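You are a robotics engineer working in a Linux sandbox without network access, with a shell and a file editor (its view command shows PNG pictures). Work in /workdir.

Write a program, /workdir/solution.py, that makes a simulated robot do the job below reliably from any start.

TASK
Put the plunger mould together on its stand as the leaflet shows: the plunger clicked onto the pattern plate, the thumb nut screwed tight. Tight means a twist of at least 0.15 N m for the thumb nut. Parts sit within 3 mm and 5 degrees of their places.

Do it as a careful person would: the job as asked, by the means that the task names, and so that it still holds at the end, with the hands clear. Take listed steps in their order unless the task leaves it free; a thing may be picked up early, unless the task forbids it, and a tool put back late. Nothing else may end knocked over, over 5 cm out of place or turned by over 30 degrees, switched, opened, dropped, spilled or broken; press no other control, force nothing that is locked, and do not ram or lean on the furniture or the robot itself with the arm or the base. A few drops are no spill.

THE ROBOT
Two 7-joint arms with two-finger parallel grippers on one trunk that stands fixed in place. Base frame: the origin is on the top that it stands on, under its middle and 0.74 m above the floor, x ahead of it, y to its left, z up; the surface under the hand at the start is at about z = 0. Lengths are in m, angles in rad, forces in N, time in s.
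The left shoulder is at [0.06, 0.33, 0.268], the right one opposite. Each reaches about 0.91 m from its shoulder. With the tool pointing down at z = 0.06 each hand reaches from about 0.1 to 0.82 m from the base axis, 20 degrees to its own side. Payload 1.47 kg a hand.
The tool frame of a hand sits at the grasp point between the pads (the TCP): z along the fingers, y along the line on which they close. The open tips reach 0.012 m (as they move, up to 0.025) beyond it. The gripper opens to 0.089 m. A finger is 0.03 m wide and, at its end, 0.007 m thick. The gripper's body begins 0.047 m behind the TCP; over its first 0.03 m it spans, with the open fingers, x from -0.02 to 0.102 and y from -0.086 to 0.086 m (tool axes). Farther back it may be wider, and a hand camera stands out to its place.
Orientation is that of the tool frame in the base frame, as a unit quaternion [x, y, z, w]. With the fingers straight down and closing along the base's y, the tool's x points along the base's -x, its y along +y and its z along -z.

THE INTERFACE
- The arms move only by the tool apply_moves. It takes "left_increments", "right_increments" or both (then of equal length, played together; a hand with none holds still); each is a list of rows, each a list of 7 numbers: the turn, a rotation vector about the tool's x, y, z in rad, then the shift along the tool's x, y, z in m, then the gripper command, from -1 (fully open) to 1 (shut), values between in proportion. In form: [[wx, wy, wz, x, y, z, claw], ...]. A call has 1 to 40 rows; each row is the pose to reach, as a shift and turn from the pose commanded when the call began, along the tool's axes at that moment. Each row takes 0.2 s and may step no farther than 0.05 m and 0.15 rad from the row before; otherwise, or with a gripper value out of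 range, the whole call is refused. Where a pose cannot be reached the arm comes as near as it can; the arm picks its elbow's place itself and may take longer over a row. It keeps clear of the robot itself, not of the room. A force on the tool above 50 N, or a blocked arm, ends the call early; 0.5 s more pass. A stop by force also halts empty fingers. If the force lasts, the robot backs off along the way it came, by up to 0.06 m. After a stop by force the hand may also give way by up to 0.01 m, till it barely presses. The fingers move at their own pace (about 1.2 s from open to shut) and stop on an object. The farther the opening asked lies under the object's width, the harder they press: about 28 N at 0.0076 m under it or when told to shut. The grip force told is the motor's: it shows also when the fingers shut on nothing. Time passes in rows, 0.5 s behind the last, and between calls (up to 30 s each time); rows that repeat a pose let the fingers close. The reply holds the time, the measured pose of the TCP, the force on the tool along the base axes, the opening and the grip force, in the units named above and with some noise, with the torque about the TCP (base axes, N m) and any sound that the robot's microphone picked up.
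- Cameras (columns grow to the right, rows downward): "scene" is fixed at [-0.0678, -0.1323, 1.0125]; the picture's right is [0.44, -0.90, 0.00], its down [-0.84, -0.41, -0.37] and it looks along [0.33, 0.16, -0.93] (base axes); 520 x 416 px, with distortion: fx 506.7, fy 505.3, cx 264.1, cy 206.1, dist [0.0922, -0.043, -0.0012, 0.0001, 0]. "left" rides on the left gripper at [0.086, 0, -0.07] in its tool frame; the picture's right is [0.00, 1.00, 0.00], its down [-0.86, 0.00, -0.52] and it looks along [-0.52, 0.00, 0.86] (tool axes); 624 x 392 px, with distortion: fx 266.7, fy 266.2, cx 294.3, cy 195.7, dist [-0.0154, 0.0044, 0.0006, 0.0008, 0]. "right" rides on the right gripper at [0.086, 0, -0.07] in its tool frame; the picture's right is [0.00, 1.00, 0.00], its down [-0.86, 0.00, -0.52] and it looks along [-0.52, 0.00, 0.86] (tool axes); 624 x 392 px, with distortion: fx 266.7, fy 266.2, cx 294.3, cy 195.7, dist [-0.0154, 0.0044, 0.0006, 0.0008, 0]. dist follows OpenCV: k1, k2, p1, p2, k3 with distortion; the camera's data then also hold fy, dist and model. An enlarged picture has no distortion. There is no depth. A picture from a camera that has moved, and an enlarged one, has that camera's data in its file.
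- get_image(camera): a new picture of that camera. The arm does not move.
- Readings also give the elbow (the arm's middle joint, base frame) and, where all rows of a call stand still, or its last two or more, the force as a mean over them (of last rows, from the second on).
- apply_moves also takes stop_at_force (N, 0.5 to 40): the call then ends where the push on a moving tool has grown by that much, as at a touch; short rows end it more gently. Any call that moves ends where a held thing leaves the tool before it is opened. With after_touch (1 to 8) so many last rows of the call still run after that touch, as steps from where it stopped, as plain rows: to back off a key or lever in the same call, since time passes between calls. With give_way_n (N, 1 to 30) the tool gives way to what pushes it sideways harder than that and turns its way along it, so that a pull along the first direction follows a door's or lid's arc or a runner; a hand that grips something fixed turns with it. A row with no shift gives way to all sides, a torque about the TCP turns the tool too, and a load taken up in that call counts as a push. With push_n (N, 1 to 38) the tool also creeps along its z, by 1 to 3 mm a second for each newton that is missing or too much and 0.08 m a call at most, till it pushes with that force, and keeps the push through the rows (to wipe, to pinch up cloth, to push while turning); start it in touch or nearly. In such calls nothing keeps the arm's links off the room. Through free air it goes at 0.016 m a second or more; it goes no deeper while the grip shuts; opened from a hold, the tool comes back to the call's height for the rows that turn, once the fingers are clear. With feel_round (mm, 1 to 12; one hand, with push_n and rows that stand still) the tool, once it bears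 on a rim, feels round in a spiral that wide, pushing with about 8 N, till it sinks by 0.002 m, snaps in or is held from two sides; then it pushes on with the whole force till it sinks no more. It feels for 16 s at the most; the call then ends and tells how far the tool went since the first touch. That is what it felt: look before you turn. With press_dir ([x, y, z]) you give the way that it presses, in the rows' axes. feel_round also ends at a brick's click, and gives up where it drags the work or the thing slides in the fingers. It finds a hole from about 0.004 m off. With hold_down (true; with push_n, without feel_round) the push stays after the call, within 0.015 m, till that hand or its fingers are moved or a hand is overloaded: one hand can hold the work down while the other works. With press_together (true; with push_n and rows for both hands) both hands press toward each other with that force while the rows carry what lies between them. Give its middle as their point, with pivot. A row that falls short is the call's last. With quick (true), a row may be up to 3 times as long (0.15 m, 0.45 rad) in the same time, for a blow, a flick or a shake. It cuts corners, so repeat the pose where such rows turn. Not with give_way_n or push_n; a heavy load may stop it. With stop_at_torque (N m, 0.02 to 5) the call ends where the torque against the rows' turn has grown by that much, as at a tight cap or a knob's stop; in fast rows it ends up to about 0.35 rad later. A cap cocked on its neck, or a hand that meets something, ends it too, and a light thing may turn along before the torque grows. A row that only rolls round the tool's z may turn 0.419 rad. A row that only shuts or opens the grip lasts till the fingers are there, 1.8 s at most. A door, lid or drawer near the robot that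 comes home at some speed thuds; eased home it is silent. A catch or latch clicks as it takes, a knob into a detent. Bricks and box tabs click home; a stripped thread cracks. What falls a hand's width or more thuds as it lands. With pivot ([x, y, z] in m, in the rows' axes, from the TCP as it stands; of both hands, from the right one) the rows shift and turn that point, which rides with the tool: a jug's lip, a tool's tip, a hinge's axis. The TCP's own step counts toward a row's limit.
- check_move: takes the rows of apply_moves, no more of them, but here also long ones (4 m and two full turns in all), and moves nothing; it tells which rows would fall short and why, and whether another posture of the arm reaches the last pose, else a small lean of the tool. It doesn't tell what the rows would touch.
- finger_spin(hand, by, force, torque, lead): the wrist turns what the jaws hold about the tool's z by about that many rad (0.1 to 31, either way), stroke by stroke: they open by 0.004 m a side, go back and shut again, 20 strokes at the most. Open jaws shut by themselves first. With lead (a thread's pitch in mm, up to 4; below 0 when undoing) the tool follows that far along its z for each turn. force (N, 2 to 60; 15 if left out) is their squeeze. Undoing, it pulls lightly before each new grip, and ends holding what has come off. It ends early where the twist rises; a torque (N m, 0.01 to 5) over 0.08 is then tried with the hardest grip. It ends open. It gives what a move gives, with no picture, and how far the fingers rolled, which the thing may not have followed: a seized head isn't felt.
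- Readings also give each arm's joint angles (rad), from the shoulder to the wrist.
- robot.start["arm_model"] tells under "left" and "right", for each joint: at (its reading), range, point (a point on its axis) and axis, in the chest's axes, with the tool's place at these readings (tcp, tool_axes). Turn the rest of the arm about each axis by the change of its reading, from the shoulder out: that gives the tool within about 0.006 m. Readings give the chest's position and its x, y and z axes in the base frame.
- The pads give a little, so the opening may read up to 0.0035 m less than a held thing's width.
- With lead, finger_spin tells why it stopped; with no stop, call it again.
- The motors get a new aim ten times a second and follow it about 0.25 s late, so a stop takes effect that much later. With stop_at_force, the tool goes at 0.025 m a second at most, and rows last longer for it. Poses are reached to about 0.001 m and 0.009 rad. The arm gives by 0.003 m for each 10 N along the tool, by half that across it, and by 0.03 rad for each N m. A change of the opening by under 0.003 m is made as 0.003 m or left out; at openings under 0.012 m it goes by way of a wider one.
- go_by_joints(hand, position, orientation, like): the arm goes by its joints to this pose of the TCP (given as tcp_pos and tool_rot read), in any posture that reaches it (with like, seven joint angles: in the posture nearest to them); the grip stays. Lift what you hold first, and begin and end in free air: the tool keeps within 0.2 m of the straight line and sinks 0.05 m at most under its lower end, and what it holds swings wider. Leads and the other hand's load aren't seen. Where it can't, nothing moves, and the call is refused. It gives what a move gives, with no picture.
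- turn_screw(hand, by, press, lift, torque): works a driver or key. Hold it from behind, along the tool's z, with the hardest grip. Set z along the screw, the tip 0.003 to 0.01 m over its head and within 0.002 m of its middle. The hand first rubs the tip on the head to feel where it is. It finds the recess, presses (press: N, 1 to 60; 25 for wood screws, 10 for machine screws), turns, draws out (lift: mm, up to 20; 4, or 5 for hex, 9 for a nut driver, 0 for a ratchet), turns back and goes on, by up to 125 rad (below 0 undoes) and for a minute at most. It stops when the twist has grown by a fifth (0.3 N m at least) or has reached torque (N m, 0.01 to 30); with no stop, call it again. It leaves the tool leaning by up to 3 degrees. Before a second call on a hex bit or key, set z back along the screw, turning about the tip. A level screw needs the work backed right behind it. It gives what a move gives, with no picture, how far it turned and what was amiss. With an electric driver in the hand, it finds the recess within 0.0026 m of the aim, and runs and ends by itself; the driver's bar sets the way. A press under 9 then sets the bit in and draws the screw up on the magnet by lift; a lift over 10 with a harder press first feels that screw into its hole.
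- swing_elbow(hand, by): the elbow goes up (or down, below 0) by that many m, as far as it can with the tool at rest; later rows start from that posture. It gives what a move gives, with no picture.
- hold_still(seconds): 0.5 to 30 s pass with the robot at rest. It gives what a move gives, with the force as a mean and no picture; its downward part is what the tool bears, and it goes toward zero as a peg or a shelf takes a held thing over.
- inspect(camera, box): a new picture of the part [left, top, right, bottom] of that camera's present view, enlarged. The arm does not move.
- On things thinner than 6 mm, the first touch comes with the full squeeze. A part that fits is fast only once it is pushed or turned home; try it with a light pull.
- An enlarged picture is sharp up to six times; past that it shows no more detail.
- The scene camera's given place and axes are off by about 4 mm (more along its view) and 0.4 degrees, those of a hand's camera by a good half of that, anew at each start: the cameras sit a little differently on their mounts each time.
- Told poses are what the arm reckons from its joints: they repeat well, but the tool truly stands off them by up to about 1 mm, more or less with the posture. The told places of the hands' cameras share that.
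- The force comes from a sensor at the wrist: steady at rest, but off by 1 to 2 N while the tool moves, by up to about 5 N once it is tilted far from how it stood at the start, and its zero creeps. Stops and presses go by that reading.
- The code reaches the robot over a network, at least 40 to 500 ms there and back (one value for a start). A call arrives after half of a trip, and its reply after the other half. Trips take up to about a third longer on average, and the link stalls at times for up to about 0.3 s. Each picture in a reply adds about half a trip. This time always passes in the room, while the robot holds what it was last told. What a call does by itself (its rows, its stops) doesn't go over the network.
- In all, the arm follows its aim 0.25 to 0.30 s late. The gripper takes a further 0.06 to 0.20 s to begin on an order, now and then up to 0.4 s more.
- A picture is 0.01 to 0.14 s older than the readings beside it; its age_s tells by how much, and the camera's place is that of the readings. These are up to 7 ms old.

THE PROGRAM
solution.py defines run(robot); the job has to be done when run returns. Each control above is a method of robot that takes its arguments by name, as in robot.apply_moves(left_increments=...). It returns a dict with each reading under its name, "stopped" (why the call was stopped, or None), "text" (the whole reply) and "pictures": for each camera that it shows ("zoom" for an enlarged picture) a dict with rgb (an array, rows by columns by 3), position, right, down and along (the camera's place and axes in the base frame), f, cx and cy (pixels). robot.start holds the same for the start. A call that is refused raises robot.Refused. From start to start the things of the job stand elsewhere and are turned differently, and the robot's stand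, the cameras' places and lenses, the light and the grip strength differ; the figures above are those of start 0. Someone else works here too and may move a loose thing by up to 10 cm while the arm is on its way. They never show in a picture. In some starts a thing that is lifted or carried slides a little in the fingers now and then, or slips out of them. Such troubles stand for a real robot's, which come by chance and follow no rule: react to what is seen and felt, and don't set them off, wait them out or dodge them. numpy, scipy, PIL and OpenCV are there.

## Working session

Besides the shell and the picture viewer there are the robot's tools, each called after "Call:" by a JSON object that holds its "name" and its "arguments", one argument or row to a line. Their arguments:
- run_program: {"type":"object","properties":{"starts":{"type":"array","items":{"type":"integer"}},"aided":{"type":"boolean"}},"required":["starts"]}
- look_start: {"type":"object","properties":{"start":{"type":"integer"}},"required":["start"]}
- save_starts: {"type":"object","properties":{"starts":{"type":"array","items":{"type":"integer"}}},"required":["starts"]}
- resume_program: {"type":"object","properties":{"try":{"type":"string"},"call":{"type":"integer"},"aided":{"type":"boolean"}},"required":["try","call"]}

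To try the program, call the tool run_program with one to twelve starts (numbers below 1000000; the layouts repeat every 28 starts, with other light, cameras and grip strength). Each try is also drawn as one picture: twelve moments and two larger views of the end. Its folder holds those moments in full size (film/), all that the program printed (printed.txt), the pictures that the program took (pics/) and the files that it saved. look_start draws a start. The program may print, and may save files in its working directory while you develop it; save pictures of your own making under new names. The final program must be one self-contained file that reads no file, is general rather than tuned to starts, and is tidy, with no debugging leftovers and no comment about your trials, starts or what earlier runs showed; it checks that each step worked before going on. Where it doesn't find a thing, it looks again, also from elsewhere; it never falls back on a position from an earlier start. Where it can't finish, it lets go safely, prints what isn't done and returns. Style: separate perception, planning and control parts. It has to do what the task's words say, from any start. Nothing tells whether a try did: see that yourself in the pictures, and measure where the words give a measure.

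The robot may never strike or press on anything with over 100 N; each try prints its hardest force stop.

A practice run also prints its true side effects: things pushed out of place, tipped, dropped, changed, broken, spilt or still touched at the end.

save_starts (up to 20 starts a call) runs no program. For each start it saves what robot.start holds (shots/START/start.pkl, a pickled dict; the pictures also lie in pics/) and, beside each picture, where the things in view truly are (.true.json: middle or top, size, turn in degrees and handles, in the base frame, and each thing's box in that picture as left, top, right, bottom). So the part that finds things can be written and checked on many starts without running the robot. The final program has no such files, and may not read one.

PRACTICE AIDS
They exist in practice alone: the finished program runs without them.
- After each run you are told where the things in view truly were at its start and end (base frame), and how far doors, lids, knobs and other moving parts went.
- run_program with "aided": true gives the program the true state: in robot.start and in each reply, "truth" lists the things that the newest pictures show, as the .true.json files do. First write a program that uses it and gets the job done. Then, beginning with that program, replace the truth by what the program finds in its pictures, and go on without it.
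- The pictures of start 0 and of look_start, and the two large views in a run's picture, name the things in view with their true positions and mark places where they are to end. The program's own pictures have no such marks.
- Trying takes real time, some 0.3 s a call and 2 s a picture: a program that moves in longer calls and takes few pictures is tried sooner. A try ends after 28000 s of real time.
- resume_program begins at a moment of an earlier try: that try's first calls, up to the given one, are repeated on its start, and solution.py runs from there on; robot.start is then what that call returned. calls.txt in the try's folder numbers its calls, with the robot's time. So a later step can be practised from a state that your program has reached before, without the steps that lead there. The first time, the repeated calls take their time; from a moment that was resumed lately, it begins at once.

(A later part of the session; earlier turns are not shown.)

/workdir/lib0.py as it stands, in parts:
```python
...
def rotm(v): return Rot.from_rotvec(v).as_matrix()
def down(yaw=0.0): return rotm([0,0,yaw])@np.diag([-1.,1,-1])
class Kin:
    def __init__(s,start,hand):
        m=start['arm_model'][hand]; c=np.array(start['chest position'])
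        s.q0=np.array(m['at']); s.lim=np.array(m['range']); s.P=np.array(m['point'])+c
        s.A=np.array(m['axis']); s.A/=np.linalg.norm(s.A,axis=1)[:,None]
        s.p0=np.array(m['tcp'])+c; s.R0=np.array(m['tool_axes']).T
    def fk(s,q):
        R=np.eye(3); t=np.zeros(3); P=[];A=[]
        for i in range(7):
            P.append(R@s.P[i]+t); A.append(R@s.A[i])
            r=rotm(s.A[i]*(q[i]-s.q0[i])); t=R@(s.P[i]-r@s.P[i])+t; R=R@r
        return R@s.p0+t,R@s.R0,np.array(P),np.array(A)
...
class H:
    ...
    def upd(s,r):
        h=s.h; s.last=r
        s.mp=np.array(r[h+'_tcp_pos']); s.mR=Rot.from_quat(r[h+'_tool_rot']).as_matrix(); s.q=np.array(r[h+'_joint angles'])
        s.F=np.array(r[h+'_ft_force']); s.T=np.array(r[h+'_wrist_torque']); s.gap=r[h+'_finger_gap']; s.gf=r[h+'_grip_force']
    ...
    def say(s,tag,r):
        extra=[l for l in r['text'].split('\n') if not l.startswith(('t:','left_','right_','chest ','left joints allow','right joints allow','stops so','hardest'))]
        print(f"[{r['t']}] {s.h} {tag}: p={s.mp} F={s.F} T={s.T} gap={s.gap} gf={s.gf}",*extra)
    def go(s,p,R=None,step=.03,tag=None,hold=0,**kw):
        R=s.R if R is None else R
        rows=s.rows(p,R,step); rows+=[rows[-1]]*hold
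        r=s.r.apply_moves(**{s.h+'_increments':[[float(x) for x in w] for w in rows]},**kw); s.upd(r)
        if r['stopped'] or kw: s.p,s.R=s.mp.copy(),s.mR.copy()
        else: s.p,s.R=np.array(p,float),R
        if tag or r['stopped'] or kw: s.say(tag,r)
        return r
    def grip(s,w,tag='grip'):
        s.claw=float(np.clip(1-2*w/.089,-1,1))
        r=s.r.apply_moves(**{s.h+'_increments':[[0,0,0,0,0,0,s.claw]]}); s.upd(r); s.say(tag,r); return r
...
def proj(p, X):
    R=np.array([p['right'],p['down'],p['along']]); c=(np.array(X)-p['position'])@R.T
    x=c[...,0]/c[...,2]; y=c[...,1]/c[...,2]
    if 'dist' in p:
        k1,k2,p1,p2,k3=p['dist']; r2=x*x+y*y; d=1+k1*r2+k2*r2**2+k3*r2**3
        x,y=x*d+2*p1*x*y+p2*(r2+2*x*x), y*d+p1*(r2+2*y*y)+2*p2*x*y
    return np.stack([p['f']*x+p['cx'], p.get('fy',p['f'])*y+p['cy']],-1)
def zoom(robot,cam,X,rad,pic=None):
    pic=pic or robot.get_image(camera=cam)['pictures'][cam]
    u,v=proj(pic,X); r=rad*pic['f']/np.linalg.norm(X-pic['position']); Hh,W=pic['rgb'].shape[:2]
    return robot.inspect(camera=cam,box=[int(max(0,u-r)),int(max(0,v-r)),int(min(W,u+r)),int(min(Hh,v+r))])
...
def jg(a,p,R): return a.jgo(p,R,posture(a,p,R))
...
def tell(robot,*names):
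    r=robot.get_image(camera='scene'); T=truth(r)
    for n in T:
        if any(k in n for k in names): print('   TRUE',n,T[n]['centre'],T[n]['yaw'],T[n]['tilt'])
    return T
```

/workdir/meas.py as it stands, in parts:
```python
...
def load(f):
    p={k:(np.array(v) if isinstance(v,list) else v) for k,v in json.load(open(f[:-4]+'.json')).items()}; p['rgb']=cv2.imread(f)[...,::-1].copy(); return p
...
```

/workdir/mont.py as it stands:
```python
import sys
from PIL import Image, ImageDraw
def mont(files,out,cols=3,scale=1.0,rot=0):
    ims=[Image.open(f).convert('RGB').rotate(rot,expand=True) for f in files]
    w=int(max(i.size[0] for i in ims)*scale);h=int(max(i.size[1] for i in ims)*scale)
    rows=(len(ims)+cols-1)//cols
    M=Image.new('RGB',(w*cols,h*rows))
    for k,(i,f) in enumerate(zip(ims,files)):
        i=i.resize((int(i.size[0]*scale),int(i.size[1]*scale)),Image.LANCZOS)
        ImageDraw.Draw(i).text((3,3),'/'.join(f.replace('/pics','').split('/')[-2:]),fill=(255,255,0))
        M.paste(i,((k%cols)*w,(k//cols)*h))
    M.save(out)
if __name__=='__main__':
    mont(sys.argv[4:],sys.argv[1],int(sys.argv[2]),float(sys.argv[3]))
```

Call:
{"name": "resume_program", "arguments": {
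  "try": "runs/008_start0",
  "call": 112,
  "aided": true
}}

```text
start 0: the program ran to its end; ended at 367 s after 37 calls; force stops 0; side effects: none; picture: runs/009_start0/film.png
truly, at the start (base frame, m): mould stand middle [0.204, -0.061, 0.026], turned -71.0 degrees; pattern plate middle [0.133, 0.096, 0.01], turned 44.0 degrees; mould barrel middle [0.435, 0.006, 0.037], turned -175.0 degrees; coil spring middle [0.371, -0.149, 0.023], turned -141.0 degrees; spring collar middle [0.251, -0.164, 0.005], turned 29.0 degrees; cross handle middle [0.221, -0.277, 0.007], turned -170.0 degrees; plunger middle [0.146, 0.2, 0.014], turned -114.0 degrees; thumb nut middle [0.37, 0.041, 0.01], turned 131.0 degrees; peg block middle [0.33, -0.21, 0.014], turned -90.0 degrees; leaflet middle [0.606, 0.039, 0.133], turned -93.0 degrees
truly, at the end (base frame, m): mould stand middle [0.204, -0.061, 0.026], turned -71.0 degrees; mould barrel middle [0.205, -0.061, 0.051], turned 99.0 degrees; coil spring middle [0.205, -0.061, 0.111], turned 63.0 degrees; spring collar middle [0.205, -0.061, 0.138], turned -126.0 degrees; plunger middle [0.206, -0.061, 0.115], turned 69.0 degrees; thumb nut middle [0.206, -0.061, 0.173], turned -127.0 degrees; peg block middle [0.33, -0.21, 0.014], turned -90.0 degrees; leaflet middle [0.606, 0.039, 0.133], turned -93.0 degrees
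[186.1] right grip: p=[ 0.2214 -0.2774  0.2499] F=[0.  0.1 0.1] T=[-0.02  0.02  0.01] gap=0.0449 gf=0.0
[190.8] right grip: p=[ 0.2213 -0.2776  0.0483] F=[0.1 0.2 0.2] T=[-0.03  0.02  0.02] gap=0.0 gf=20.7
[201.3] right handle: p=[ 0.2044 -0.0593  0.1942] F=[-0.1  0.   1.3] T=[-0.01  0.03  0.02] gap=0.0 gf=22.1 stopped in row 10 (right hand): the force on the tool changed by as much as was asked; the commanded pose now lies on the row's line, as far along as the tool got
0.16720000000000002
[203.2] right grip: p=[ 0.2045 -0.0592  0.1942] F=[0.1 0.1 0.1] T=[-0.03  0.01  0.02] gap=0.0449 gf=0.1
   TRUE cross handle [0.221, -0.277, 0.007] -170.0 0
   TRUE plunger [0.204, -0.059, 0.115] -44.0 0
[213.2] right grip: p=[0.3701 0.0404 0.03  ] F=[0. 0. 0.] T=[0.   0.01 0.01] gap=0.0269 gf=27.4
[221.6] right nut: p=[ 0.2044 -0.0594  0.1979] F=[ 0.   0.  -1.4] T=[-0.01  0.01  0.  ] gap=0.0265 gf=28.5 stopped in row 4 (right hand): the force on the tool changed by as much as was asked; the commanded pose now lies on the row's line, as far along as the tool got
0.1679 [ 1.742 -0.654 -0.595  2.611 -0.391  1.126  1.422]
   TRUE cross handle [0.221, -0.277, 0.007] -170.0 0
   TRUE plunger [0.203, -0.059, 0.119] -44.0 0
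   TRUE thumb nut [0.203, -0.059, 0.177] 133.0 0
[263.8] right spin: p=[ 0.2036 -0.0602  0.1964] F=[-0.1  0.1 -0.1] T=[-0.01  0.    0.02] gap=0.0406 gf=0.2 fingers rolled: 12.008 strokes: 5
[ 0.016 -0.929  0.908  2.581  0.695  1.314  3.044]
   TRUE mould stand [0.204, -0.061, 0.026] -71.0 0
   TRUE cross handle [0.221, -0.277, 0.007] -170.0 0
   TRUE plunger [0.204, -0.059, 0.115] -6.0 0
   TRUE thumb nut [0.204, -0.059, 0.173] 168.0 0
[314.6] right spin: p=[ 0.204  -0.0605  0.1957] F=[0.2 0.1 0.1] T=[0.   0.03 0.01] gap=0.0406 gf=0.1 fingers rolled: 12.008 strokes: 5
[ 0.117 -0.831  0.843  2.59   0.602  1.243  2.555]
   TRUE mould stand [0.204, -0.061, 0.026] -71.0 0
   TRUE cross handle [0.221, -0.277, 0.007] -170.0 0
   TRUE plunger [0.205, -0.06, 0.115] 31.0 0
   TRUE thumb nut [0.205, -0.06, 0.173] -159.0 0
[364.8] right spin: p=[ 0.204  -0.0599  0.1946] F=[-0.2  0.1  0.2] T=[ 0.   -0.04  0.01] gap=0.0406 gf=0.1 fingers rolled: 12.008 strokes: 5
[ 0.232 -0.756  0.775  2.604  0.508  1.178  2.087]
   TRUE mould stand [0.204, -0.061, 0.026] -71.0 0
   TRUE cross handle [0.221, -0.277, 0.007] -170.0 0
   TRUE plunger [0.206, -0.061, 0.115] 69.0 0
   TRUE thumb nut [0.206, -0.061, 0.173] -127.0 0
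```

```bash
cd /workdir; sed -i 's/if tag or r\[.stopped.\] or kw: s.say(tag,r)/if tag or r["stopped"] or kw or "reach" in r["text"]: s.say(tag,r)/' lib0.py
cat > exp.py <<'EOF'
def run(robot):
    L,R=H(robot,'left'),H(robot,'right'); a=R; Y=down(np.pi)
    S=np.array([.204,-.0595,0]); 
    def guarded(p,f=3,tag=''): a.go(p,step=.004,stop_at_force=f,tag=tag)
    R.go([.25,-.15,.3]); jg(R,[.4,-.45,.3],down(np.radians(160)))
    a=L; jg(a,[.3,-.1,.3],down(np.radians(10))); 
    c=[.221,-.277]; zg=.027
    a.go([.3,-.15,.25],down(np.radians(100)));print(a.q); a.go([*c,.25],down(np.radians(190)));print(a.q); a.grip(.045); a.go([*c,zg]); a.grip(0); a.go([*c,.25]); zoom(robot,'left',a.p+[0,0,-.03],.04)
    a.go(S+[0,0,.25],down(np.radians(136))); a.go(S+[0,0,.176+zg]); zoom(robot,'left',a.p+[0,0,-.03],.04); guarded(S+[0,0,.139+zg],tag='handle'); print(a.p[2]-zg)
    a.grip(.045); a.go(S+[0,0,.25]); tell(robot,'handle','plunger')
    a.go(S+[0,0,.21]); zoom(robot,'left',S+[0,0,.15],.025)
    c=[.37,.041]; zg=.030
    a.go([*c,.25]); a.go([*c,zg]); a.grip(0); a.go([*c,.25]); zoom(robot,'left',a.p+[0,0,-.03],.04)
    a.go(S+[0,0,.25]); a.go(S+[0,0,.176+zg]); print(a.q)
    tell(robot,'handle','plunger','nut')
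EOF
cat lib0.py exp.py > solution.py
```

```text
(no output)
```

Call:
{"name": "resume_program", "arguments": {
  "try": "runs/008_start0",
  "call": 112,
  "aided": true
}}

```text
start 0: the program ran to its end; ended at 237 s after 31 calls; force stops 0; side effects: pm knob is still touched; picture: runs/010_start0/film.png
truly, at the start (base frame, m): mould stand middle [0.204, -0.061, 0.026], turned -71.0 degrees; pattern plate middle [0.133, 0.096, 0.01], turned 44.0 degrees; mould barrel middle [0.435, 0.006, 0.037], turned -175.0 degrees; coil spring middle [0.371, -0.149, 0.023], turned -141.0 degrees; spring collar middle [0.251, -0.164, 0.005], turned 29.0 degrees; cross handle middle [0.221, -0.277, 0.007], turned -170.0 degrees; plunger middle [0.146, 0.2, 0.014], turned -114.0 degrees; thumb nut middle [0.37, 0.041, 0.01], turned 131.0 degrees; peg block middle [0.33, -0.21, 0.014], turned -90.0 degrees; leaflet middle [0.606, 0.039, 0.133], turned -93.0 degrees
truly, at the end (base frame, m): mould stand middle [0.204, -0.061, 0.026], turned -71.0 degrees; mould barrel middle [0.204, -0.059, 0.051], turned -105.0 degrees; coil spring middle [0.204, -0.059, 0.111], turned -142.0 degrees; spring collar middle [0.204, -0.06, 0.138], turned 29.0 degrees; cross handle middle [0.204, -0.06, 0.151], turned 136.0 degrees; plunger middle [0.204, -0.059, 0.115], turned -44.0 degrees; thumb nut middle [0.204, -0.059, 0.187], turned 131.0 degrees; peg block middle [0.33, -0.21, 0.014], turned -90.0 degrees; leaflet middle [0.606, 0.039, 0.133], turned -93.0 degrees
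[186.8] right jgo: p=[ 0.4    -0.4503  0.3001] F=[0.  0.1 0. ] T=[-0.02  0.    0.01] gap=0.0449 gf=0.0
[193.3] left jgo: p=[ 0.3002 -0.0997  0.2999] F=[ 0.7  0.  -0.1] T=[0.01 0.08 0.01] gap=0.0889 gf=0.1
[ 1.077  0.211  0.035  1.714 -0.007  1.215 -0.279]
[ 1.396  0.567 -0.127  1.201  0.068  1.375  1.452]
[202.8] left grip: p=[ 0.2207 -0.2774  0.2501] F=[ 0.1 -0.3  0.1] T=[0.05 0.03 0.  ] gap=0.0449 gf=0.0
[206.8] left grip: p=[ 0.2213 -0.2772  0.0267] F=[ 0.  -0.3  0. ] T=[0.04 0.01 0.  ] gap=0.0218 gf=27.7
[217.9] left handle: p=[ 0.2038 -0.0599  0.1706] F=[ 0.2 -0.2  0.1] T=[0.06 0.02 0.  ] gap=0.0218 gf=28.4 stopped in row 10 (left hand): the force on the tool changed by as much as was asked; the commanded pose now lies on the row's line, as far along as the tool got
0.1436
[219.3] left grip: p=[ 0.2038 -0.0599  0.1706] F=[ 0.  -0.1  0. ] T=[ 0.02 -0.01  0.01] gap=0.0452 gf=0.1
   TRUE cross handle [0.204, -0.06, 0.151] 136.0 0
   TRUE plunger [0.204, -0.059, 0.115] -44.0 0
[229.4] left grip: p=[0.3693 0.0404 0.0289] F=[-0.2 -0.3  0.1] T=[ 0.04 -0.02  0.01] gap=0.0269 gf=27.7
[ 1.251 -0.155 -0.035  2.276 -0.003  1.023  0.452]
   TRUE cross handle [0.204, -0.06, 0.151] 136.0 0
   TRUE plunger [0.204, -0.059, 0.115] -44.0 0
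   TRUE thumb nut [0.204, -0.059, 0.187] 131.0 1
```

```bash
cd /workdir; tail -1 runs/010_start0/calls.txt
cat > exp.py <<'EOF'
def run(robot):
    L,R=H(robot,'left'),H(robot,'right'); a=L; a.claw=1.
    S=np.array([.204,-.0595,0]); R0=a.R.copy()
    def turn(by,step=.3,**kw):
        n=int(np.ceil(abs(by)/step)); rows=[[0,0,by*i/n,0,0,0,a.claw] for i in range(1,n+1)]
        r=robot.apply_moves(left_increments=rows,**kw); a.upd(r); a.p,a.R=a.mp.copy(),a.mR.copy(); a.say(f'turn {by} {kw}',r); print('   ',a.q)
    turn(-2.0)
    a.go(S+[0,0,.19],step=.002,stop_at_force=2,tag='touch'); tell(robot,'plunger','nut')
    for f in (5,10,15,20,25,25,25,25,25,25):
        a.go(a.p,hold=4,push_n=f,tag='push')
        turn(4.0,push_n=f,stop_at_torque=.25); tell(robot,'plunger','nut','stand')
        a.grip(.036); 
        yaw=Rot.from_matrix(R0.T@a.R).as_rotvec()[2]%(2*np.pi); yaw=(yaw+2.5)%(2*np.pi)-2.5
        turn(-2-yaw,step=.41); a.go([S[0],S[1],a.p[2]]); a.grip(0)
    a.grip(.05); a.go(a.p+[0,0,.04]); zoom(robot,'left',S+[0,0,.15],.04); tell(robot,'plunger','nut','stand')
EOF
cat lib0.py exp.py > solution.py
```

```text
143 236.4 s get_image
```

Call:
{"name": "resume_program", "arguments": {
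  "try": "runs/010_start0",
  "call": 143,
  "aided": true
}}

```text
start 0: the program ran to its end; ended at 395 s after 78 calls; force stops 0; side effects: none; picture: runs/011_start0/film.png
truly, at the start (base frame, m): mould stand middle [0.204, -0.061, 0.026], turned -71.0 degrees; pattern plate middle [0.133, 0.096, 0.01], turned 44.0 degrees; mould barrel middle [0.435, 0.006, 0.037], turned -175.0 degrees; coil spring middle [0.371, -0.149, 0.023], turned -141.0 degrees; spring collar middle [0.251, -0.164, 0.005], turned 29.0 degrees; cross handle middle [0.221, -0.277, 0.007], turned -170.0 degrees; plunger middle [0.146, 0.2, 0.014], turned -114.0 degrees; thumb nut middle [0.37, 0.041, 0.01], turned 131.0 degrees; peg block middle [0.33, -0.21, 0.014], turned -90.0 degrees; leaflet middle [0.606, 0.039, 0.133], turned -93.0 degrees
truly, at the end (base frame, m): mould stand middle [0.205, -0.061, 0.026], turned -71.0 degrees; mould barrel middle [0.205, -0.06, 0.051], turned -89.0 degrees; coil spring middle [0.205, -0.06, 0.111], turned -125.0 degrees; spring collar middle [0.205, -0.06, 0.138], turned 47.0 degrees; cross handle middle [0.205, -0.06, 0.151], turned -41.0 degrees; plunger middle [0.205, -0.06, 0.115], turned 132.0 degrees; thumb nut middle [0.205, -0.06, 0.171], turned -20.0 degrees; peg block middle [0.33, -0.21, 0.014], turned -90.0 degrees; sealed corn starch tub middle [0.65, -0.55, 0.064], turned -90.0 degrees; leaflet middle [0.606, 0.039, 0.133], turned -93.0 degrees
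3  0.942 -1.602]
   TRUE mould stand [0.205, -0.061, 0.026] -71.0 0
   TRUE plunger [0.203, -0.061, 0.115] -69.0 1
   TRUE thumb nut [0.203, -0.06, 0.171] 174.0 1
[351.3] left grip: p=[ 0.2028 -0.0597  0.183 ] F=[-0.1 -0.4  0.3] T=[ 0.05 -0.01  0.01] gap=0.0355 gf=0.1
[354.7] left turn -3.9964264389107456 {}: p=[ 0.2041 -0.0596  0.1818] F=[-1.1  1.  25.8] T=[ 0.2  -0.13 -0.03] gap=0.0347 gf=4.3
    [ 0.468 -0.185  0.73   2.334  0.147  0.932  2.323]
[357.4] left grip: p=[ 0.2041 -0.0593  0.1827] F=[ 0.1 -0.7 25.4] T=[ 0.29  0.18 -0.02] gap=0.0265 gf=26.6
[359.2] left push: p=[ 0.2042 -0.0594  0.1827] F=[-0.3 -0.6 24.2] T=[0.29 0.14 0.  ] gap=0.0265 gf=27.8
[364.8] left turn 4.0 {'push_n': 25, 'stop_at_torque': 0.25}: p=[ 0.2027 -0.0597  0.1828] F=[-1.9 -0.7 26.1] T=[0.48 0.31 0.1 ] gap=0.0265 gf=27.3
    [ 0.794 -0.145  0.414  2.325  0.077  0.944 -1.611]
   TRUE mould stand [0.205, -0.061, 0.026] -71.0 0
   TRUE plunger [0.203, -0.06, 0.115] -72.0 0
   TRUE thumb nut [0.203, -0.06, 0.171] 154.0 1
[367.0] left grip: p=[ 0.2027 -0.0596  0.1828] F=[-0.2 -0.6  0. ] T=[ 0.09 -0.03  0.02] gap=0.0363 gf=0.0
[370.4] left turn -4.00073329544947 {}: p=[ 0.2042 -0.0599  0.1828] F=[-0.1 -0.6 24.3] T=[ 0.16  0.14 -0.02] gap=0.0289 gf=0.0
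    [ 0.452 -0.188  0.744  2.33   0.152  0.937  2.321]
[373.9] left grip: p=[ 0.2046 -0.0596  0.1827] F=[ 0.7 -1.1 27.3] T=[0.3  0.21 0.  ] gap=0.0269 gf=27.3
[375.7] left push: p=[ 0.2045 -0.0595  0.1827] F=[ 1.  -1.3 25.4] T=[0.24 0.17 0.01] gap=0.0269 gf=27.1
[381.4] left turn 4.0 {'push_n': 25, 'stop_at_torque': 0.25}: p=[ 0.2025 -0.059   0.1829] F=[-1.7 -0.9 24.5] T=[0.43 0.29 0.1 ] gap=0.0269 gf=27.2
    [ 0.789 -0.15   0.419  2.33   0.077  0.939 -1.609]
   TRUE mould stand [0.205, -0.061, 0.026] -71.0 0
   TRUE plunger [0.203, -0.06, 0.115] -75.0 1
   TRUE thumb nut [0.203, -0.059, 0.171] 133.0 1
[383.8] left grip: p=[ 0.2027 -0.0589  0.183 ] F=[ 0.  -0.5  0. ] T=[0.08 0.   0.01] gap=0.0355 gf=0.1
[387.1] left turn -3.9987567031236093 {}: p=[ 0.2041 -0.0591  0.182 ] F=[-0.5  0.4 25.8] T=[ 0.3  -0.08 -0.02] gap=0.0343 gf=5.0
    [ 0.443 -0.194  0.752  2.337  0.155  0.932  2.316]
[389.7] left grip: p=[ 0.2042 -0.0591  0.1827] F=[ 1.3  0.8 26.4] T=[ 0.42  0.2  -0.01] gap=0.0269 gf=27.4
[391.9] left grip: p=[ 0.2042 -0.0591  0.1828] F=[-0.2 -0.6 -0.1] T=[ 0.1  -0.03  0.  ] gap=0.0495 gf=0.1
   TRUE mould stand [0.205, -0.061, 0.026] -71.0 0
   TRUE plunger [0.205, -0.06, 0.115] 132.0 0
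   TRUE thumb nut [0.205, -0.06, 0.171] -20.0 0
```

```bash
cd /workdir; grep -v -e 'TRUE mould' -e 'grip:' -e '^    \[' runs/011_start0/printed.txt | cut -c1-260 | head -32
```

```text
[238.5] left turn -2.0 {}: p=[ 0.204  -0.0586  0.2097] F=[-0.4 -0.2 -0.4] T=[ 0.04 -0.05  0.  ] gap=0.0269 gf=27.5
[241.1] left touch: p=[ 0.2044 -0.0591  0.1962] F=[-0.5 -0.3  0.4] T=[ 0.06 -0.02  0.01] gap=0.0269 gf=28.3 stopped in row 9 (left hand): the force on the tool changed by as much as was asked; the commanded pose now lies on the row's line, as far along as the 
   TRUE plunger [0.205, -0.059, 0.115] -44.0 0
   TRUE thumb nut [0.205, -0.059, 0.173] -115.0 0
[243.3] left push: p=[ 0.2047 -0.0596  0.1961] F=[-0.8  1.4  5.6] T=[0.18 0.11 0.01] gap=0.0269 gf=27.8
[247.0] left turn 4.0 {'push_n': 5, 'stop_at_torque': 0.25}: p=[ 0.2047 -0.0604  0.1957] F=[-0.2 -0.4  4.1] T=[0.09 0.03 0.02] gap=0.0269 gf=28.1
   TRUE plunger [0.205, -0.061, 0.115] -50.0 0
   TRUE thumb nut [0.204, -0.061, 0.173] 16.0 0
[251.4] left turn -3.994468652190668 {}: p=[ 0.2044 -0.06    0.1928] F=[-0.1 -0.3 -0.2] T=[ 0.05 -0.02  0.01] gap=0.0359 gf=0.0
[255.6] left push: p=[ 0.2049 -0.0606  0.1928] F=[-0.6  1.7 10. ] T=[ 0.12  0.13 -0.02] gap=0.0269 gf=27.8
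[259.2] left turn 4.0 {'push_n': 10, 'stop_at_torque': 0.25}: p=[ 0.2039 -0.0617  0.1919] F=[-1.6  0.9 11.4] T=[0.12 0.03 0.04] gap=0.0269 gf=27.9
   TRUE plunger [0.205, -0.061, 0.115] -51.0 0
   TRUE thumb nut [0.205, -0.061, 0.172] 147.0 0
[264.1] left turn -4.008601006124403 {}: p=[ 0.2034 -0.0594  0.1854] F=[-0.4 -0.4  0. ] T=[ 0.04 -0.07  0.01] gap=0.0359 gf=0.1
[268.6] left push: p=[ 0.2056 -0.061   0.185 ] F=[-1.  2. 14.] T=[ 0.17  0.08 -0.01] gap=0.0265 gf=28.1
[272.3] left turn 4.0 {'push_n': 15, 'stop_at_torque': 0.25}: p=[ 0.2044 -0.0623  0.1839] F=[-3.   1.4 14.9] T=[0.12 0.13 0.02] gap=0.0261 gf=28.0
   TRUE plunger [0.206, -0.062, 0.115] -52.0 0
   TRUE thumb nut [0.206, -0.062, 0.171] -82.0 0
[277.6] left turn -3.992500844289748 {}: p=[ 0.2052 -0.061   0.182 ] F=[-1.5  3.2 15.6] T=[ 0.26  0.14 -0.04] gap=0.0351 gf=5.5
[281.9] left push: p=[ 0.205  -0.0607  0.1828] F=[-0.7  1.5 18.7] T=[ 0.22  0.11 -0.01] gap=0.0269 gf=26.2
[287.1] left turn 4.0 {'push_n': 20, 'stop_at_torque': 0.25}: p=[ 0.2034 -0.0618  0.1828] F=[-3.9  1.3 20.8] T=[0.45 0.39 0.09] gap=0.0269 gf=27.2
   TRUE plunger [0.205, -0.061, 0.115] -54.0 0
   TRUE thumb nut [0.205, -0.061, 0.171] -100.0 0
[292.0] left turn -3.996431972841407 {}: p=[ 0.2044 -0.0611  0.1823] F=[-1.8  2.7 21.4] T=[ 0.23  0.11 -0.1 ] gap=0.0328 gf=2.4
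[296.4] left push: p=[ 0.2047 -0.061   0.1828] F=[-1.1  1.5 23.7] T=[ 0.25  0.1  -0.01] gap=0.0265 gf=27.9
[302.0] left turn 4.0 {'push_n': 25, 'stop_at_torque': 0.25}: p=[ 0.2029 -0.0616  0.1827] F=[-4.2  0.1 25. ] T=[0.55 0.43 0.14] gap=0.0265 gf=27.9
   TRUE plunger [0.204, -0.062, 0.115] -56.0 0
   TRUE thumb nut [0.204, -0.061, 0.171] -119.0 0
[307.5] left turn -4.004666081379206 {}: p=[ 0.205  -0.0611  0.1821] F=[-0.9  2.6 26.3] T=[ 0.27  0.05 -0.04] gap=0.0343 gf=3.5
[312.2] left push: p=[ 0.205  -0.0602  0.1828] F=[ 0.4 -1.2 24.4] T=[0.2  0.14 0.01] gap=0.0265 gf=27.5
[317.8] left turn 4.0 {'push_n': 25, 'stop_at_torque': 0.25}: p=[ 0.2027 -0.0599  0.1827] F=[-3.7  0.3 24.9] T=[0.49 0.48 0.1 ] gap=0.0265 gf=27.0
   TRUE plunger [0.203, -0.06, 0.115] -58.0 0
```

```bash
cd /workdir; cat > exp.py <<'EOF'
def run(robot):
    L,R=H(robot,'left'),H(robot,'right')
    sc=robot.start['pictures']['scene']
    def cam_pose(c,tgt,up=(0,0,1)):
        f=np.array(tgt,float)-c; f/=np.linalg.norm(f); r=np.cross(f,up); r/=np.linalg.norm(r); d=np.cross(f,r)
        Ct=np.array([[0,1,0],[-.856,0,-.517],[-.517,0,.856]]).T
        G=np.c_[r,d,f]@Ct.T; return c-G@[.086,0,-.07],G
    def view(a,c,tgt,box=None):
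        p,G=cam_pose(np.array(c),tgt,(0,0,-1)); a.go(p,G); print(a.q); r=robot.get_image(camera=a.h); r2=robot.hold_still(seconds=.5)
        pickle.dump((r['pictures'][a.h],r2['left_joint angles'],r2['right_joint angles'],r2['left_finger_gap'],r2['right_finger_gap']),open(f'view{view.n}.pkl','wb')); view.n+=1
    view.n=0
    jg(L,[.42,.33,.2],down(np.pi/2)); jg(R,[.35,-.2,.3],down(np.pi/2))
    view(R,[.38,-.1,.3],[.3,.33,.3])
    view(R,[.4,.1,.28],[.42,.33,.27])
    L.go(L.p,down(np.pi)); view(R,[.4,.1,.28],[.42,.33,.27])
    L.go(L.p,down(np.pi/2));L.go(L.p,down(0)); L.grip(.024); view(R,[.4,.1,.28],[.42,.33,.27])
    L.go(L.p,down(-np.pi/2)); view(R,[.4,.1,.28],[.42,.33,.27])
    view(R,[.35,-.25,.3],[.0,.0,.2])
    view(R,[.35,0,.3],[.0,.0,.25])
    view(R,[.35,.1,.3],[.0,.33,.3])
    view(R,[.2,-.18,.2],[.0,.0,.1])
EOF
cat lib0.py exp.py > solution.py
```

```text
(no output)
```

Call:
{"name": "run_program", "arguments": {
  "starts": [13]
}}

```text
start 13: the program ran to its end; ended at 53 s after 34 calls; force stops 0; side effects: pressed on wally+ with the arm or base; picture: runs/012_start13/film.png
truly, at the start (base frame, m): mould stand middle [0.232, -0.022, 0.026], turned -71.0 degrees; pattern plate middle [0.345, -0.048, 0.01], turned 21.0 degrees; mould barrel middle [0.142, 0.192, 0.037], turned -115.0 degrees; coil spring middle [0.336, -0.274, 0.023], turned -24.0 degrees; spring collar middle [0.349, 0.079, 0.005], turned 16.0 degrees; cross handle middle [0.219, -0.319, 0.007], turned -168.0 degrees; plunger middle [0.281, 0.257, 0.014], turned -168.0 degrees; thumb nut middle [0.136, -0.029, 0.01], turned 89.0 degrees; leaflet middle [0.511, -0.056, 0.133], turned -89.0 degrees; peg block middle [0.28, -0.16, 0.014], turned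 -90.0 degrees
truly, at the end (base frame, m): mould stand middle [0.232, -0.022, 0.026], turned -71.0 degrees; pattern plate middle [0.345, -0.048, 0.01], turned 21.0 degrees; mould barrel middle [0.142, 0.192, 0.037], turned -115.0 degrees; spring collar middle [0.349, 0.079, 0.005], turned 16.0 degrees; cross handle middle [0.219, -0.319, 0.007], turned -168.0 degrees; plunger middle [0.281, 0.257, 0.014], turned -168.0 degrees; thumb nut middle [0.136, -0.029, 0.01], turned 89.0 degrees; leaflet middle [0.511, -0.056, 0.133], turned -89.0 degrees
[5.7] left jgo: p=[0.4197 0.3298 0.2   ] F=[-0.1  0.1  0.1] T=[-0.03 -0.01  0.  ] gap=0.0888 gf=0.0 head pan, tilt: [-0.096, 1.121]
[11.5] right jgo: p=[ 0.3502 -0.2005  0.2999] F=[-0.1 -0.1  0. ] T=[ 0.02 -0.01  0.  ] gap=0.0888 gf=0.0 head pan, tilt: [-0.096, 1.121]
[ 0.723 -0.361 -0.248  2.372  1.075  1.059  1.328]
[0.894 0.124 0.031 1.965 1.278 0.476 1.559]
[0.894 0.122 0.031 1.967 1.283 0.475 1.553]
[31.8] left grip: p=[0.4199 0.33   0.1996] F=[ 0.  -0.2 -0.2] T=[ 0.02  0.01 -0.01] gap=0.0236 gf=0.0 head pan, tilt: [-0.096, 1.121]
[0.894 0.122 0.031 1.967 1.283 0.475 1.553]
[36.4] left None: p=[0.4222 0.3314 0.2035] F=[-0.2 -2.3  0.1] T=[0.18 0.   0.  ] gap=0.0236 gf=0.0 the left forearm leant on something, up to 309 N head pan, tilt: [-0.096, 1.121] stopped in row 7 (left hand): the arm was blocked (forearm on something outside); the commanded pose is now the measured one
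[0.894 0.122 0.031 1.967 1.283 0.475 1.553]
[ 0.578 -0.454 -0.407  2.311  0.424  1.784  0.857]
[ 0.848  0.119 -0.161  1.758  0.571  1.957  0.702]
[ 0.88   0.213 -0.113  1.726  1.007  1.567  1.136]
[ 0.778 -0.953 -0.098  2.964  0.62   1.272  1.23 ]
```

```bash
cd /workdir; ls runs/012_start13; find . -name 'view*.pkl' | head -3; cat > ov.py <<'EOF'
from lib0 import *
import sys
def frames(k,q):
    R=np.eye(3); t=np.zeros(3); out=[(R,t)]
    z=k.fk(np.zeros(7)); P,A=z[2],z[3]
    for i in range(7):
        r=rotm(A[i]*q[i]); t=R@(P[i]-r@P[i])+t; R=R@r; out.append((R,t))
    return out,P
exec(open('shape.py').read())
def spheres(k,q,gap):
    F,P=frames(k,q); o=np.array([P[0][0],P[0][1],0]); S=[]
    for l,a,b,r in LINKS:
        n=max(2,int(np.linalg.norm(np.subtract(a,b))/r*2)+1)
        for c in np.linspace(a,b,n): S.append((*(F[l][0]@(o+c)+F[l][1]),r))
    p,R,_,_=k.fk(q)
    for a,b,r in hand(gap):
        n=max(2,int(np.linalg.norm(np.subtract(a,b))/r*2)+1)
        for c in np.linspace(a,b,n): S.append((*(p+R@c),r))
    return S
def draw(pic,S,sc=1):
    im=cv2.resize(pic['rgb'],None,fx=sc,fy=sc); m=np.zeros(im.shape[:2],np.uint8)
    for *c,r in S:
        d=np.array(c)-pic['position']; D=np.linalg.norm(d)
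        if d@pic['along']<max(r+.01,.45*D): continue
        u=np.cross(d,[.1,.2,1]); u/=np.linalg.norm(u); v=np.cross(d/D,u); t=np.linspace(0,6.28,24)[:,None]
        uv=proj(pic,c+(u*np.cos(t)+v*np.sin(t))*r/np.sqrt(1-(r/D)**2))*sc
        cv2.fillPoly(m,[uv.astype(np.int32)],1)
    cs,_=cv2.findContours(m,cv2.RETR_LIST,cv2.CHAIN_APPROX_NONE); cv2.drawContours(im,cs,-1,(255,0,0),1); return im
M=[]
for a,b,r in MAST:
    for c in np.linspace(a,b,max(2,int(np.linalg.norm(np.subtract(a,b))/r*2)+1)): M.append((*c,r))
ims=[]
d=pickle.load(open('shots/13/start.pkl','rb')); k=Kin(d,'left')
for w in sys.argv[1:]:
    if w[0]=='v':
        pic,ql,qr,gl,gr=pickle.load(open(f'runs/012_start13/view{w[1:]}.pkl','rb')); im=draw(pic,spheres(k,ql,gl)+M)
    else:
        e=pickle.load(open(f'shots/{w}/start.pkl','rb')); im=draw(e['pictures']['scene'],spheres(Kin(e,'left'),e['left_joint angles'],.089)+spheres(Kin(e,'right'),e['right_joint angles'],.089)+M,1.2)
    ims.append(cv2.copyMakeBorder(im,0,(500 if any(x[0]!='v' for x in sys.argv[1:]) else 392)-im.shape[0],0,624-im.shape[1],0))
while len(ims)%3: ims.append(ims[0]*0)
cv2.imwrite('v/a.png',np.vstack([np.hstack(ims[i:i+3]) for i in range(0,len(ims),3)])[...,::-1])
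EOF
cat > shape.py <<'EOF'
LINKS=[(0,(0,0,.03),(0,0,.16),.05),(1,(0,0,.16),(0,0,.267),.052),(2,(0,.06,.267),(0,.06,.33),.05),(2,(0,.06,.33),(0,0,.44),.05),(3,(0,0,.44),(.0525,0,.56),.05),
 (4,(.0525,-.06,.56),(-.025,-.06,.64),.045),(4,(-.025,-.06,.64),(-.025,0,.72),.045),(5,(-.025,0,.72),(-.025,.06,.82),.04),(5,(-.025,.06,.82),(-.025,.06,.9035),.04),
 (6,(-.025,0,.9035),(-.101,0,.9035),.045),(6,(-.101,0,.89),(-.101,0,.98),.045)]
def hand(gap):
    return [((0,0,-.15),(0,0,-.11),.042),((0,-.025,-.07),(0,.025,-.07),.025),((.086,0,-.07),(.086,0,-.07),.02)]
MAST=[((0,0,0),(0,0,.04),.05),((0,0,.1),(-.1,0,.7),.025)]
EOF
python3 ov.py v0 v1 v2 v3 v4 v5 v6 v7 v8
```

```text
calls.txt
film
film.png
pics
printed.txt
solution.py
view0.pkl
view1.pkl
view2.pkl
view3.pkl
view4.pkl
view5.pkl
view6.pkl
view7.pkl
view8.pkl
./runs/012_start13/view5.pkl
./runs/012_start13/view6.pkl
./runs/012_start13/view2.pkl
```

View /workdir/v/a.png

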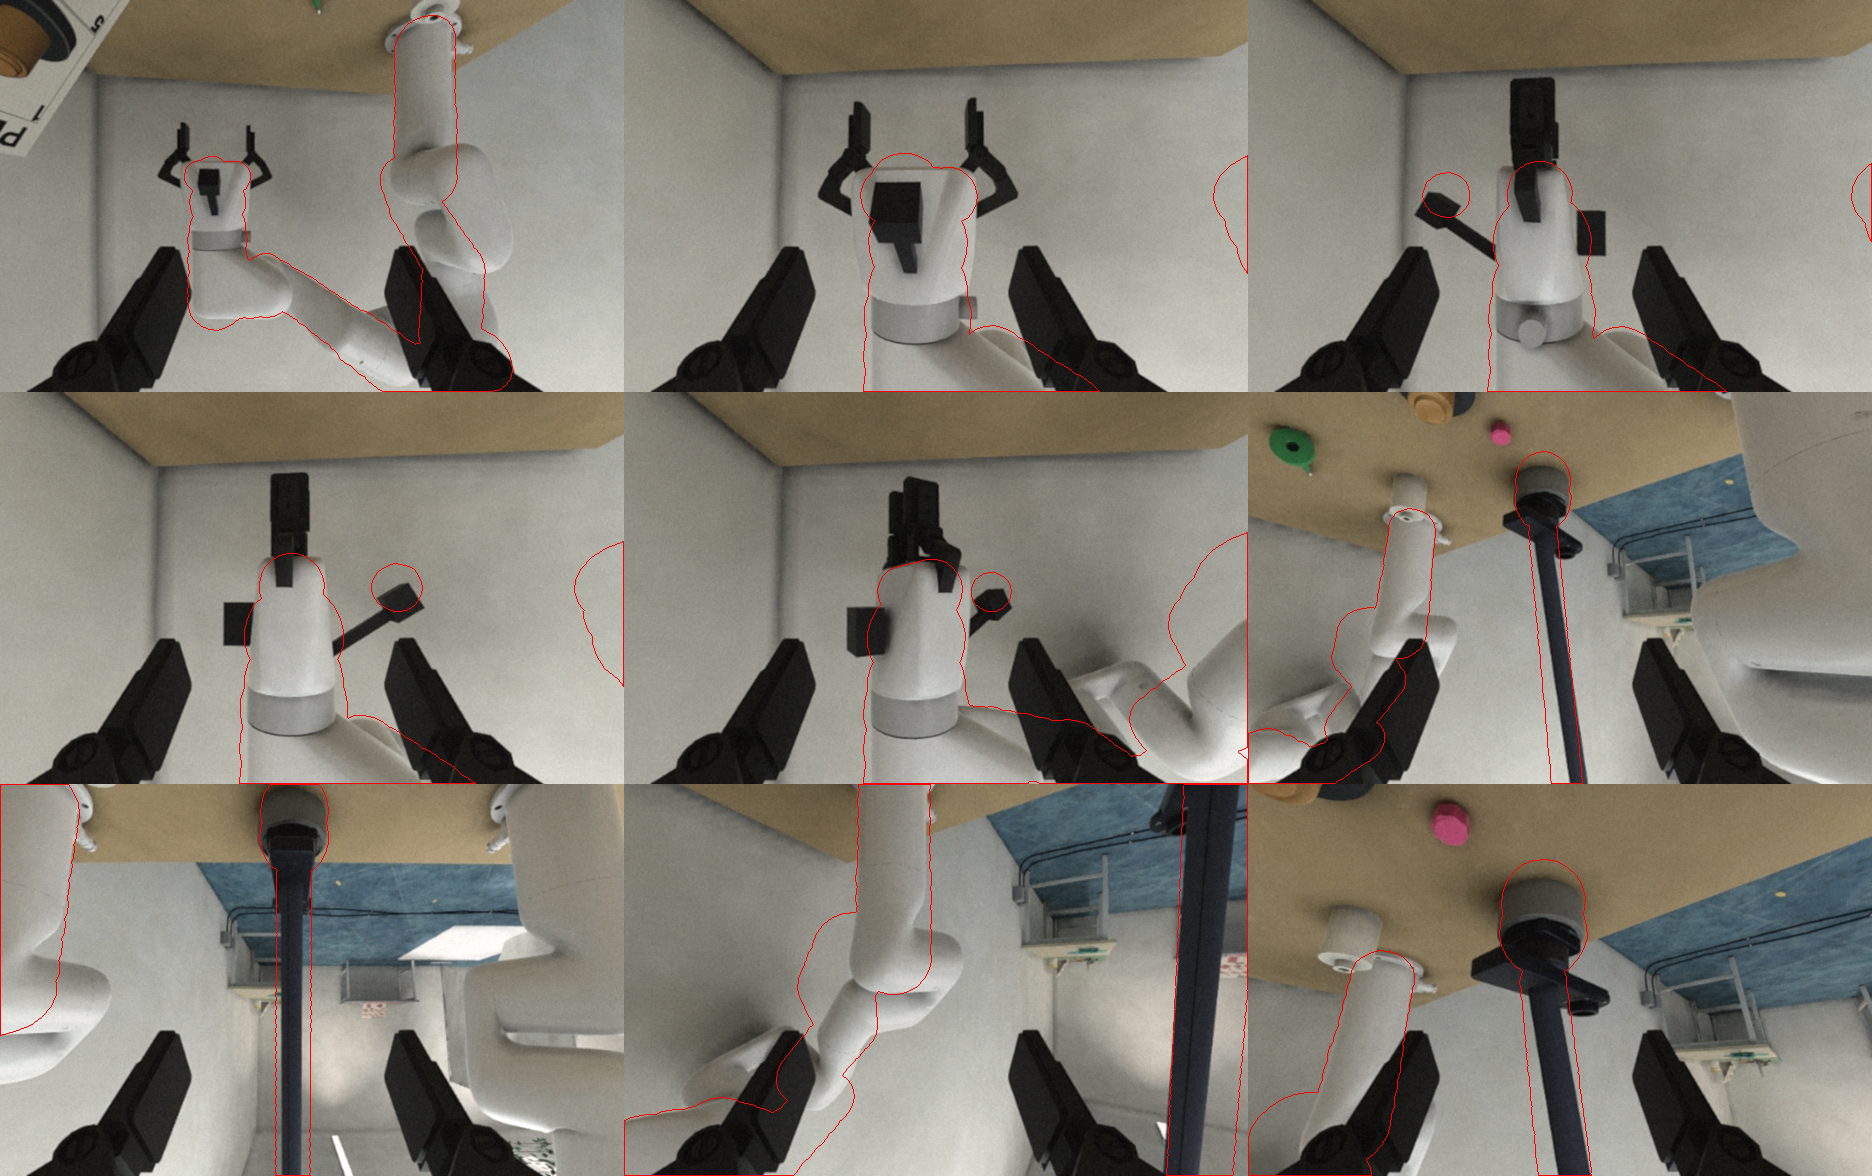

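```bash
cd /workdir; sed -i 's/for c in np.linspace(a,b,n): S.append((\*(F\[l\]\[0\]@(o+c)/for c in np.linspace(a,b,n)*[1,-np.sign(o[1]),1]: S.append((*(F[l][0]@(o+c)/' ov.py; cat > shape.py <<'EOF'
LINKS=[(0,(0,0,.03),(0,0,.16),.047),(1,(0,0,.16),(0,0,.267),.049),(2,(0,-.01,.267),(0,.06,.267),.049),(2,(0,.07,.267),(0,.07,.36),.047),(2,(0,.06,.37),(0,0,.39),.047),(2,(0,0,.39),(0,0,.46),.046),(3,(0,0,.46),(.0525,0,.56),.046),
 (4,(.0525,0,.56),(.0525,-.06,.56),.044),(4,(.0525,-.065,.56),(-.025,-.065,.65),.042),(4,(-.025,-.06,.65),(-.025,0,.67),.042),(4,(-.025,0,.67),(-.025,0,.76),.041),(5,(-.025,0,.76),(-.025,.055,.83),.036),(5,(-.025,.055,.83),(-.025,.055,.9035),.036),
 (6,(-.025,0,.9035),(-.101,0,.9035),.04),(6,(-.101,0,.895),(-.101,0,.98),.04)]
def hand(gap):
    return [((0,0,-.17),(0,0,-.12),.038),((0,-.025,-.07),(0,.025,-.07),.025),((.09,0,-.075),(.09,0,-.075),.02)]
MAST=[((0,0,0),(0,0,.04),.05),((0,0,.1),(-.12,0,.7),.02)]
EOF
python3 ov.py 1 3 8 9 5 17 v0 v4 v7
```

```text
(no output)
```

View /workdir/v/a.png

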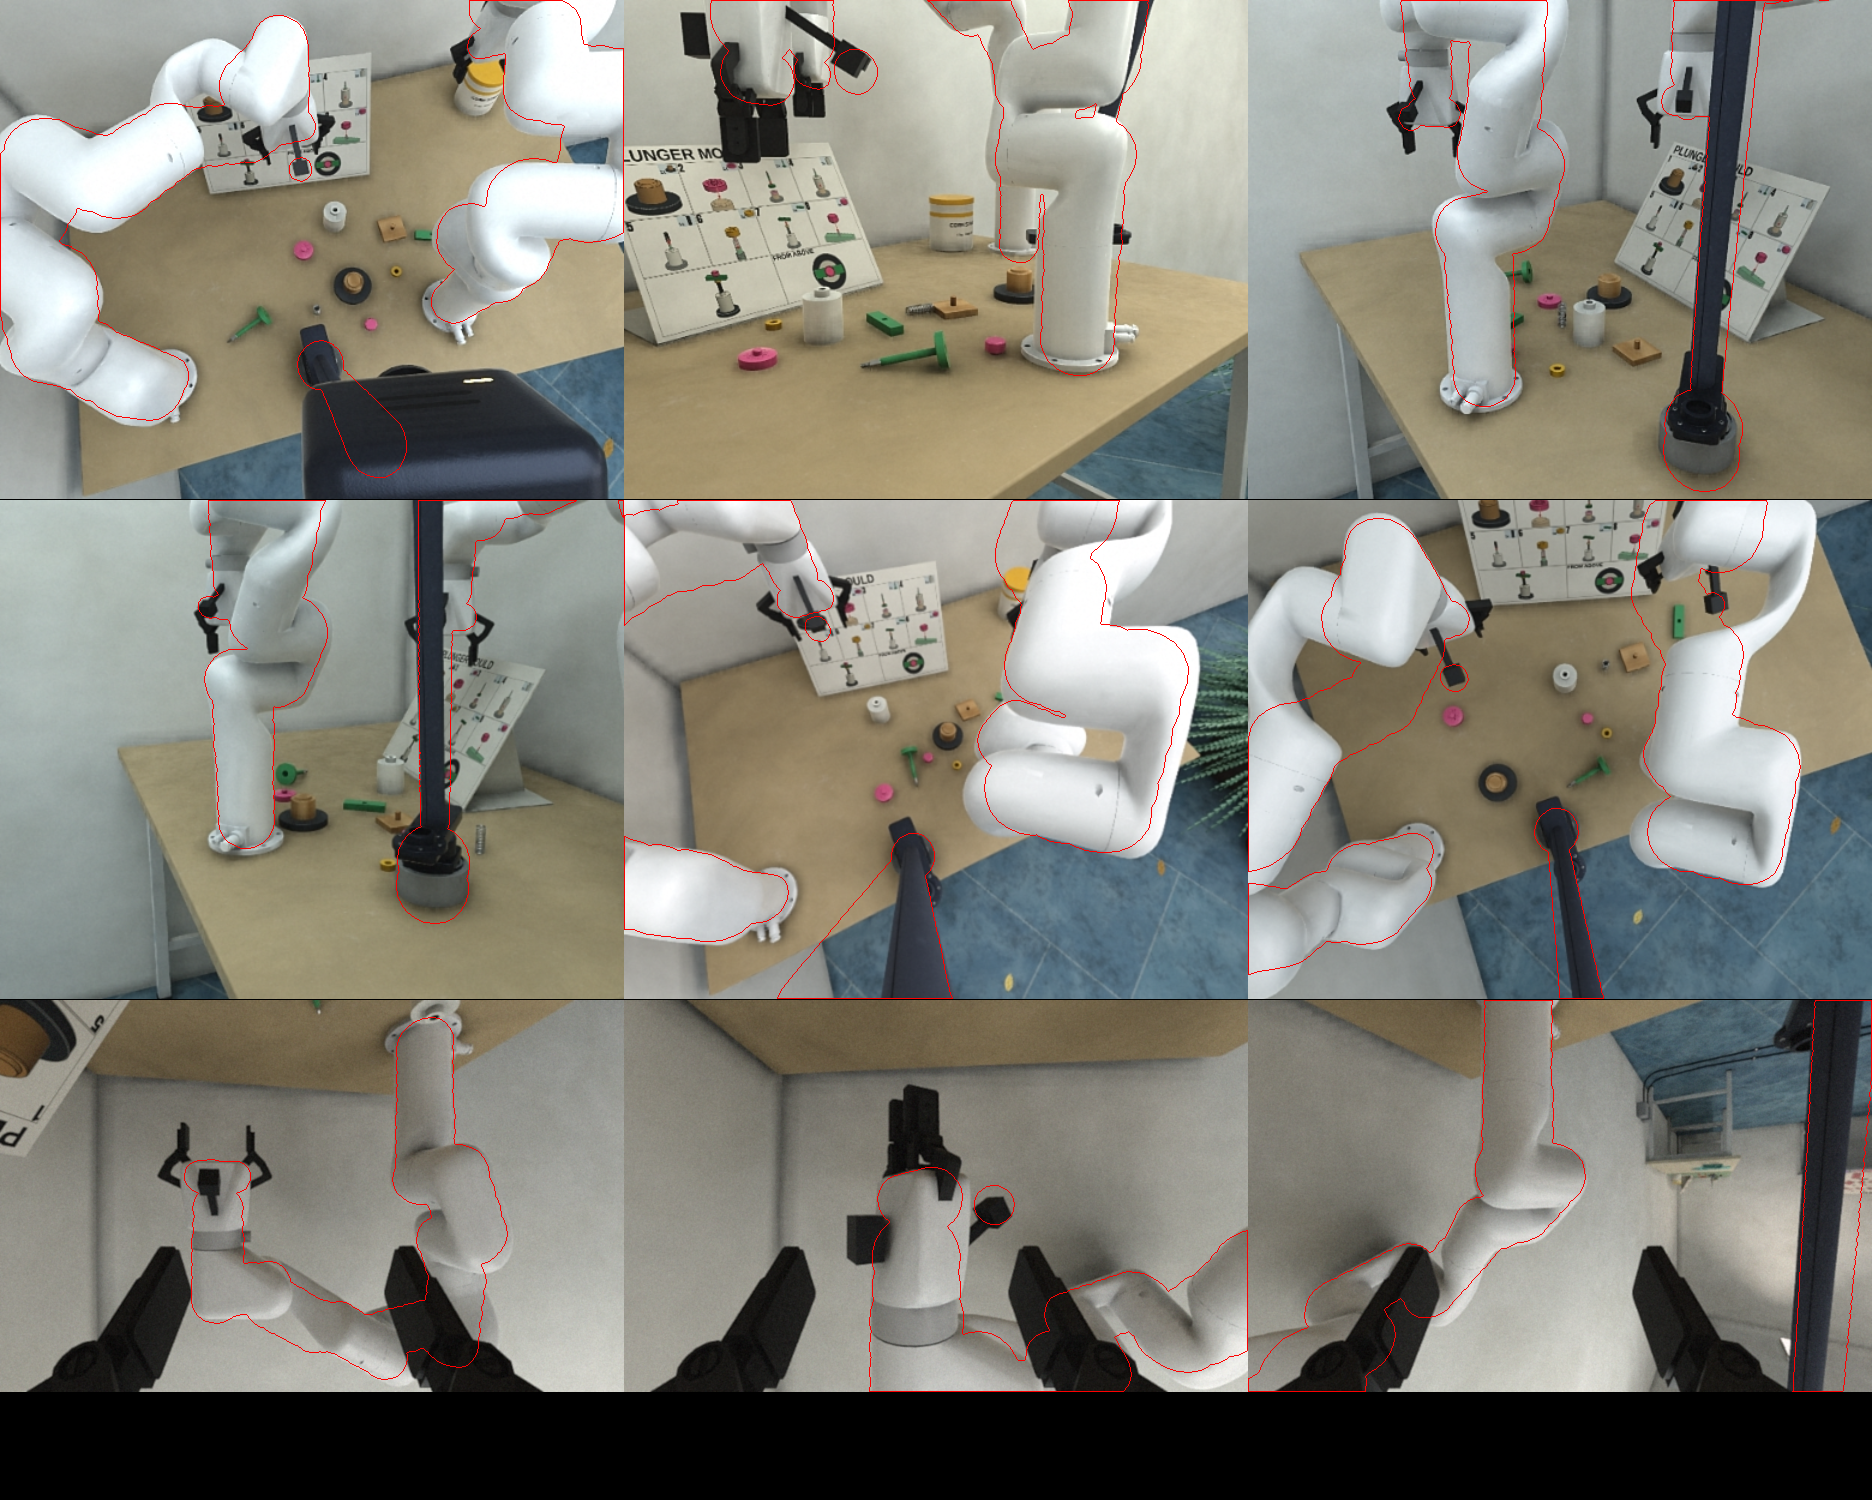

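```bash
cd /workdir; python3 mont.py v/a.png 6 .5 $(for i in $(seq 0 27); do echo shots/$i/pics/000_left.png; done) $(for i in 0 3 6 9 12 15 18 21 24 27 1 4 7 10; do echo shots/$i/pics/000_right.png; done); python3 - <<'EOF'
from ov import *
EOF
```

```text
Traceback (most recent call last):
  File "<stdin>", line 1, in <module>
  File "/workdir/ov.py", line 41, in <module>
    cv2.imwrite('v/a.png',np.vstack([np.hstack(ims[i:i+3]) for i in range(0,len(ims),3)])[...,::-1])
                          ~~~~~~~~~^^^^^^^^^^^^^^^^^^^^^^^^^^^^^^^^^^^^^^^^^^^^^^^^^^^^^^
ValueError: need at least one array to concatenate
```

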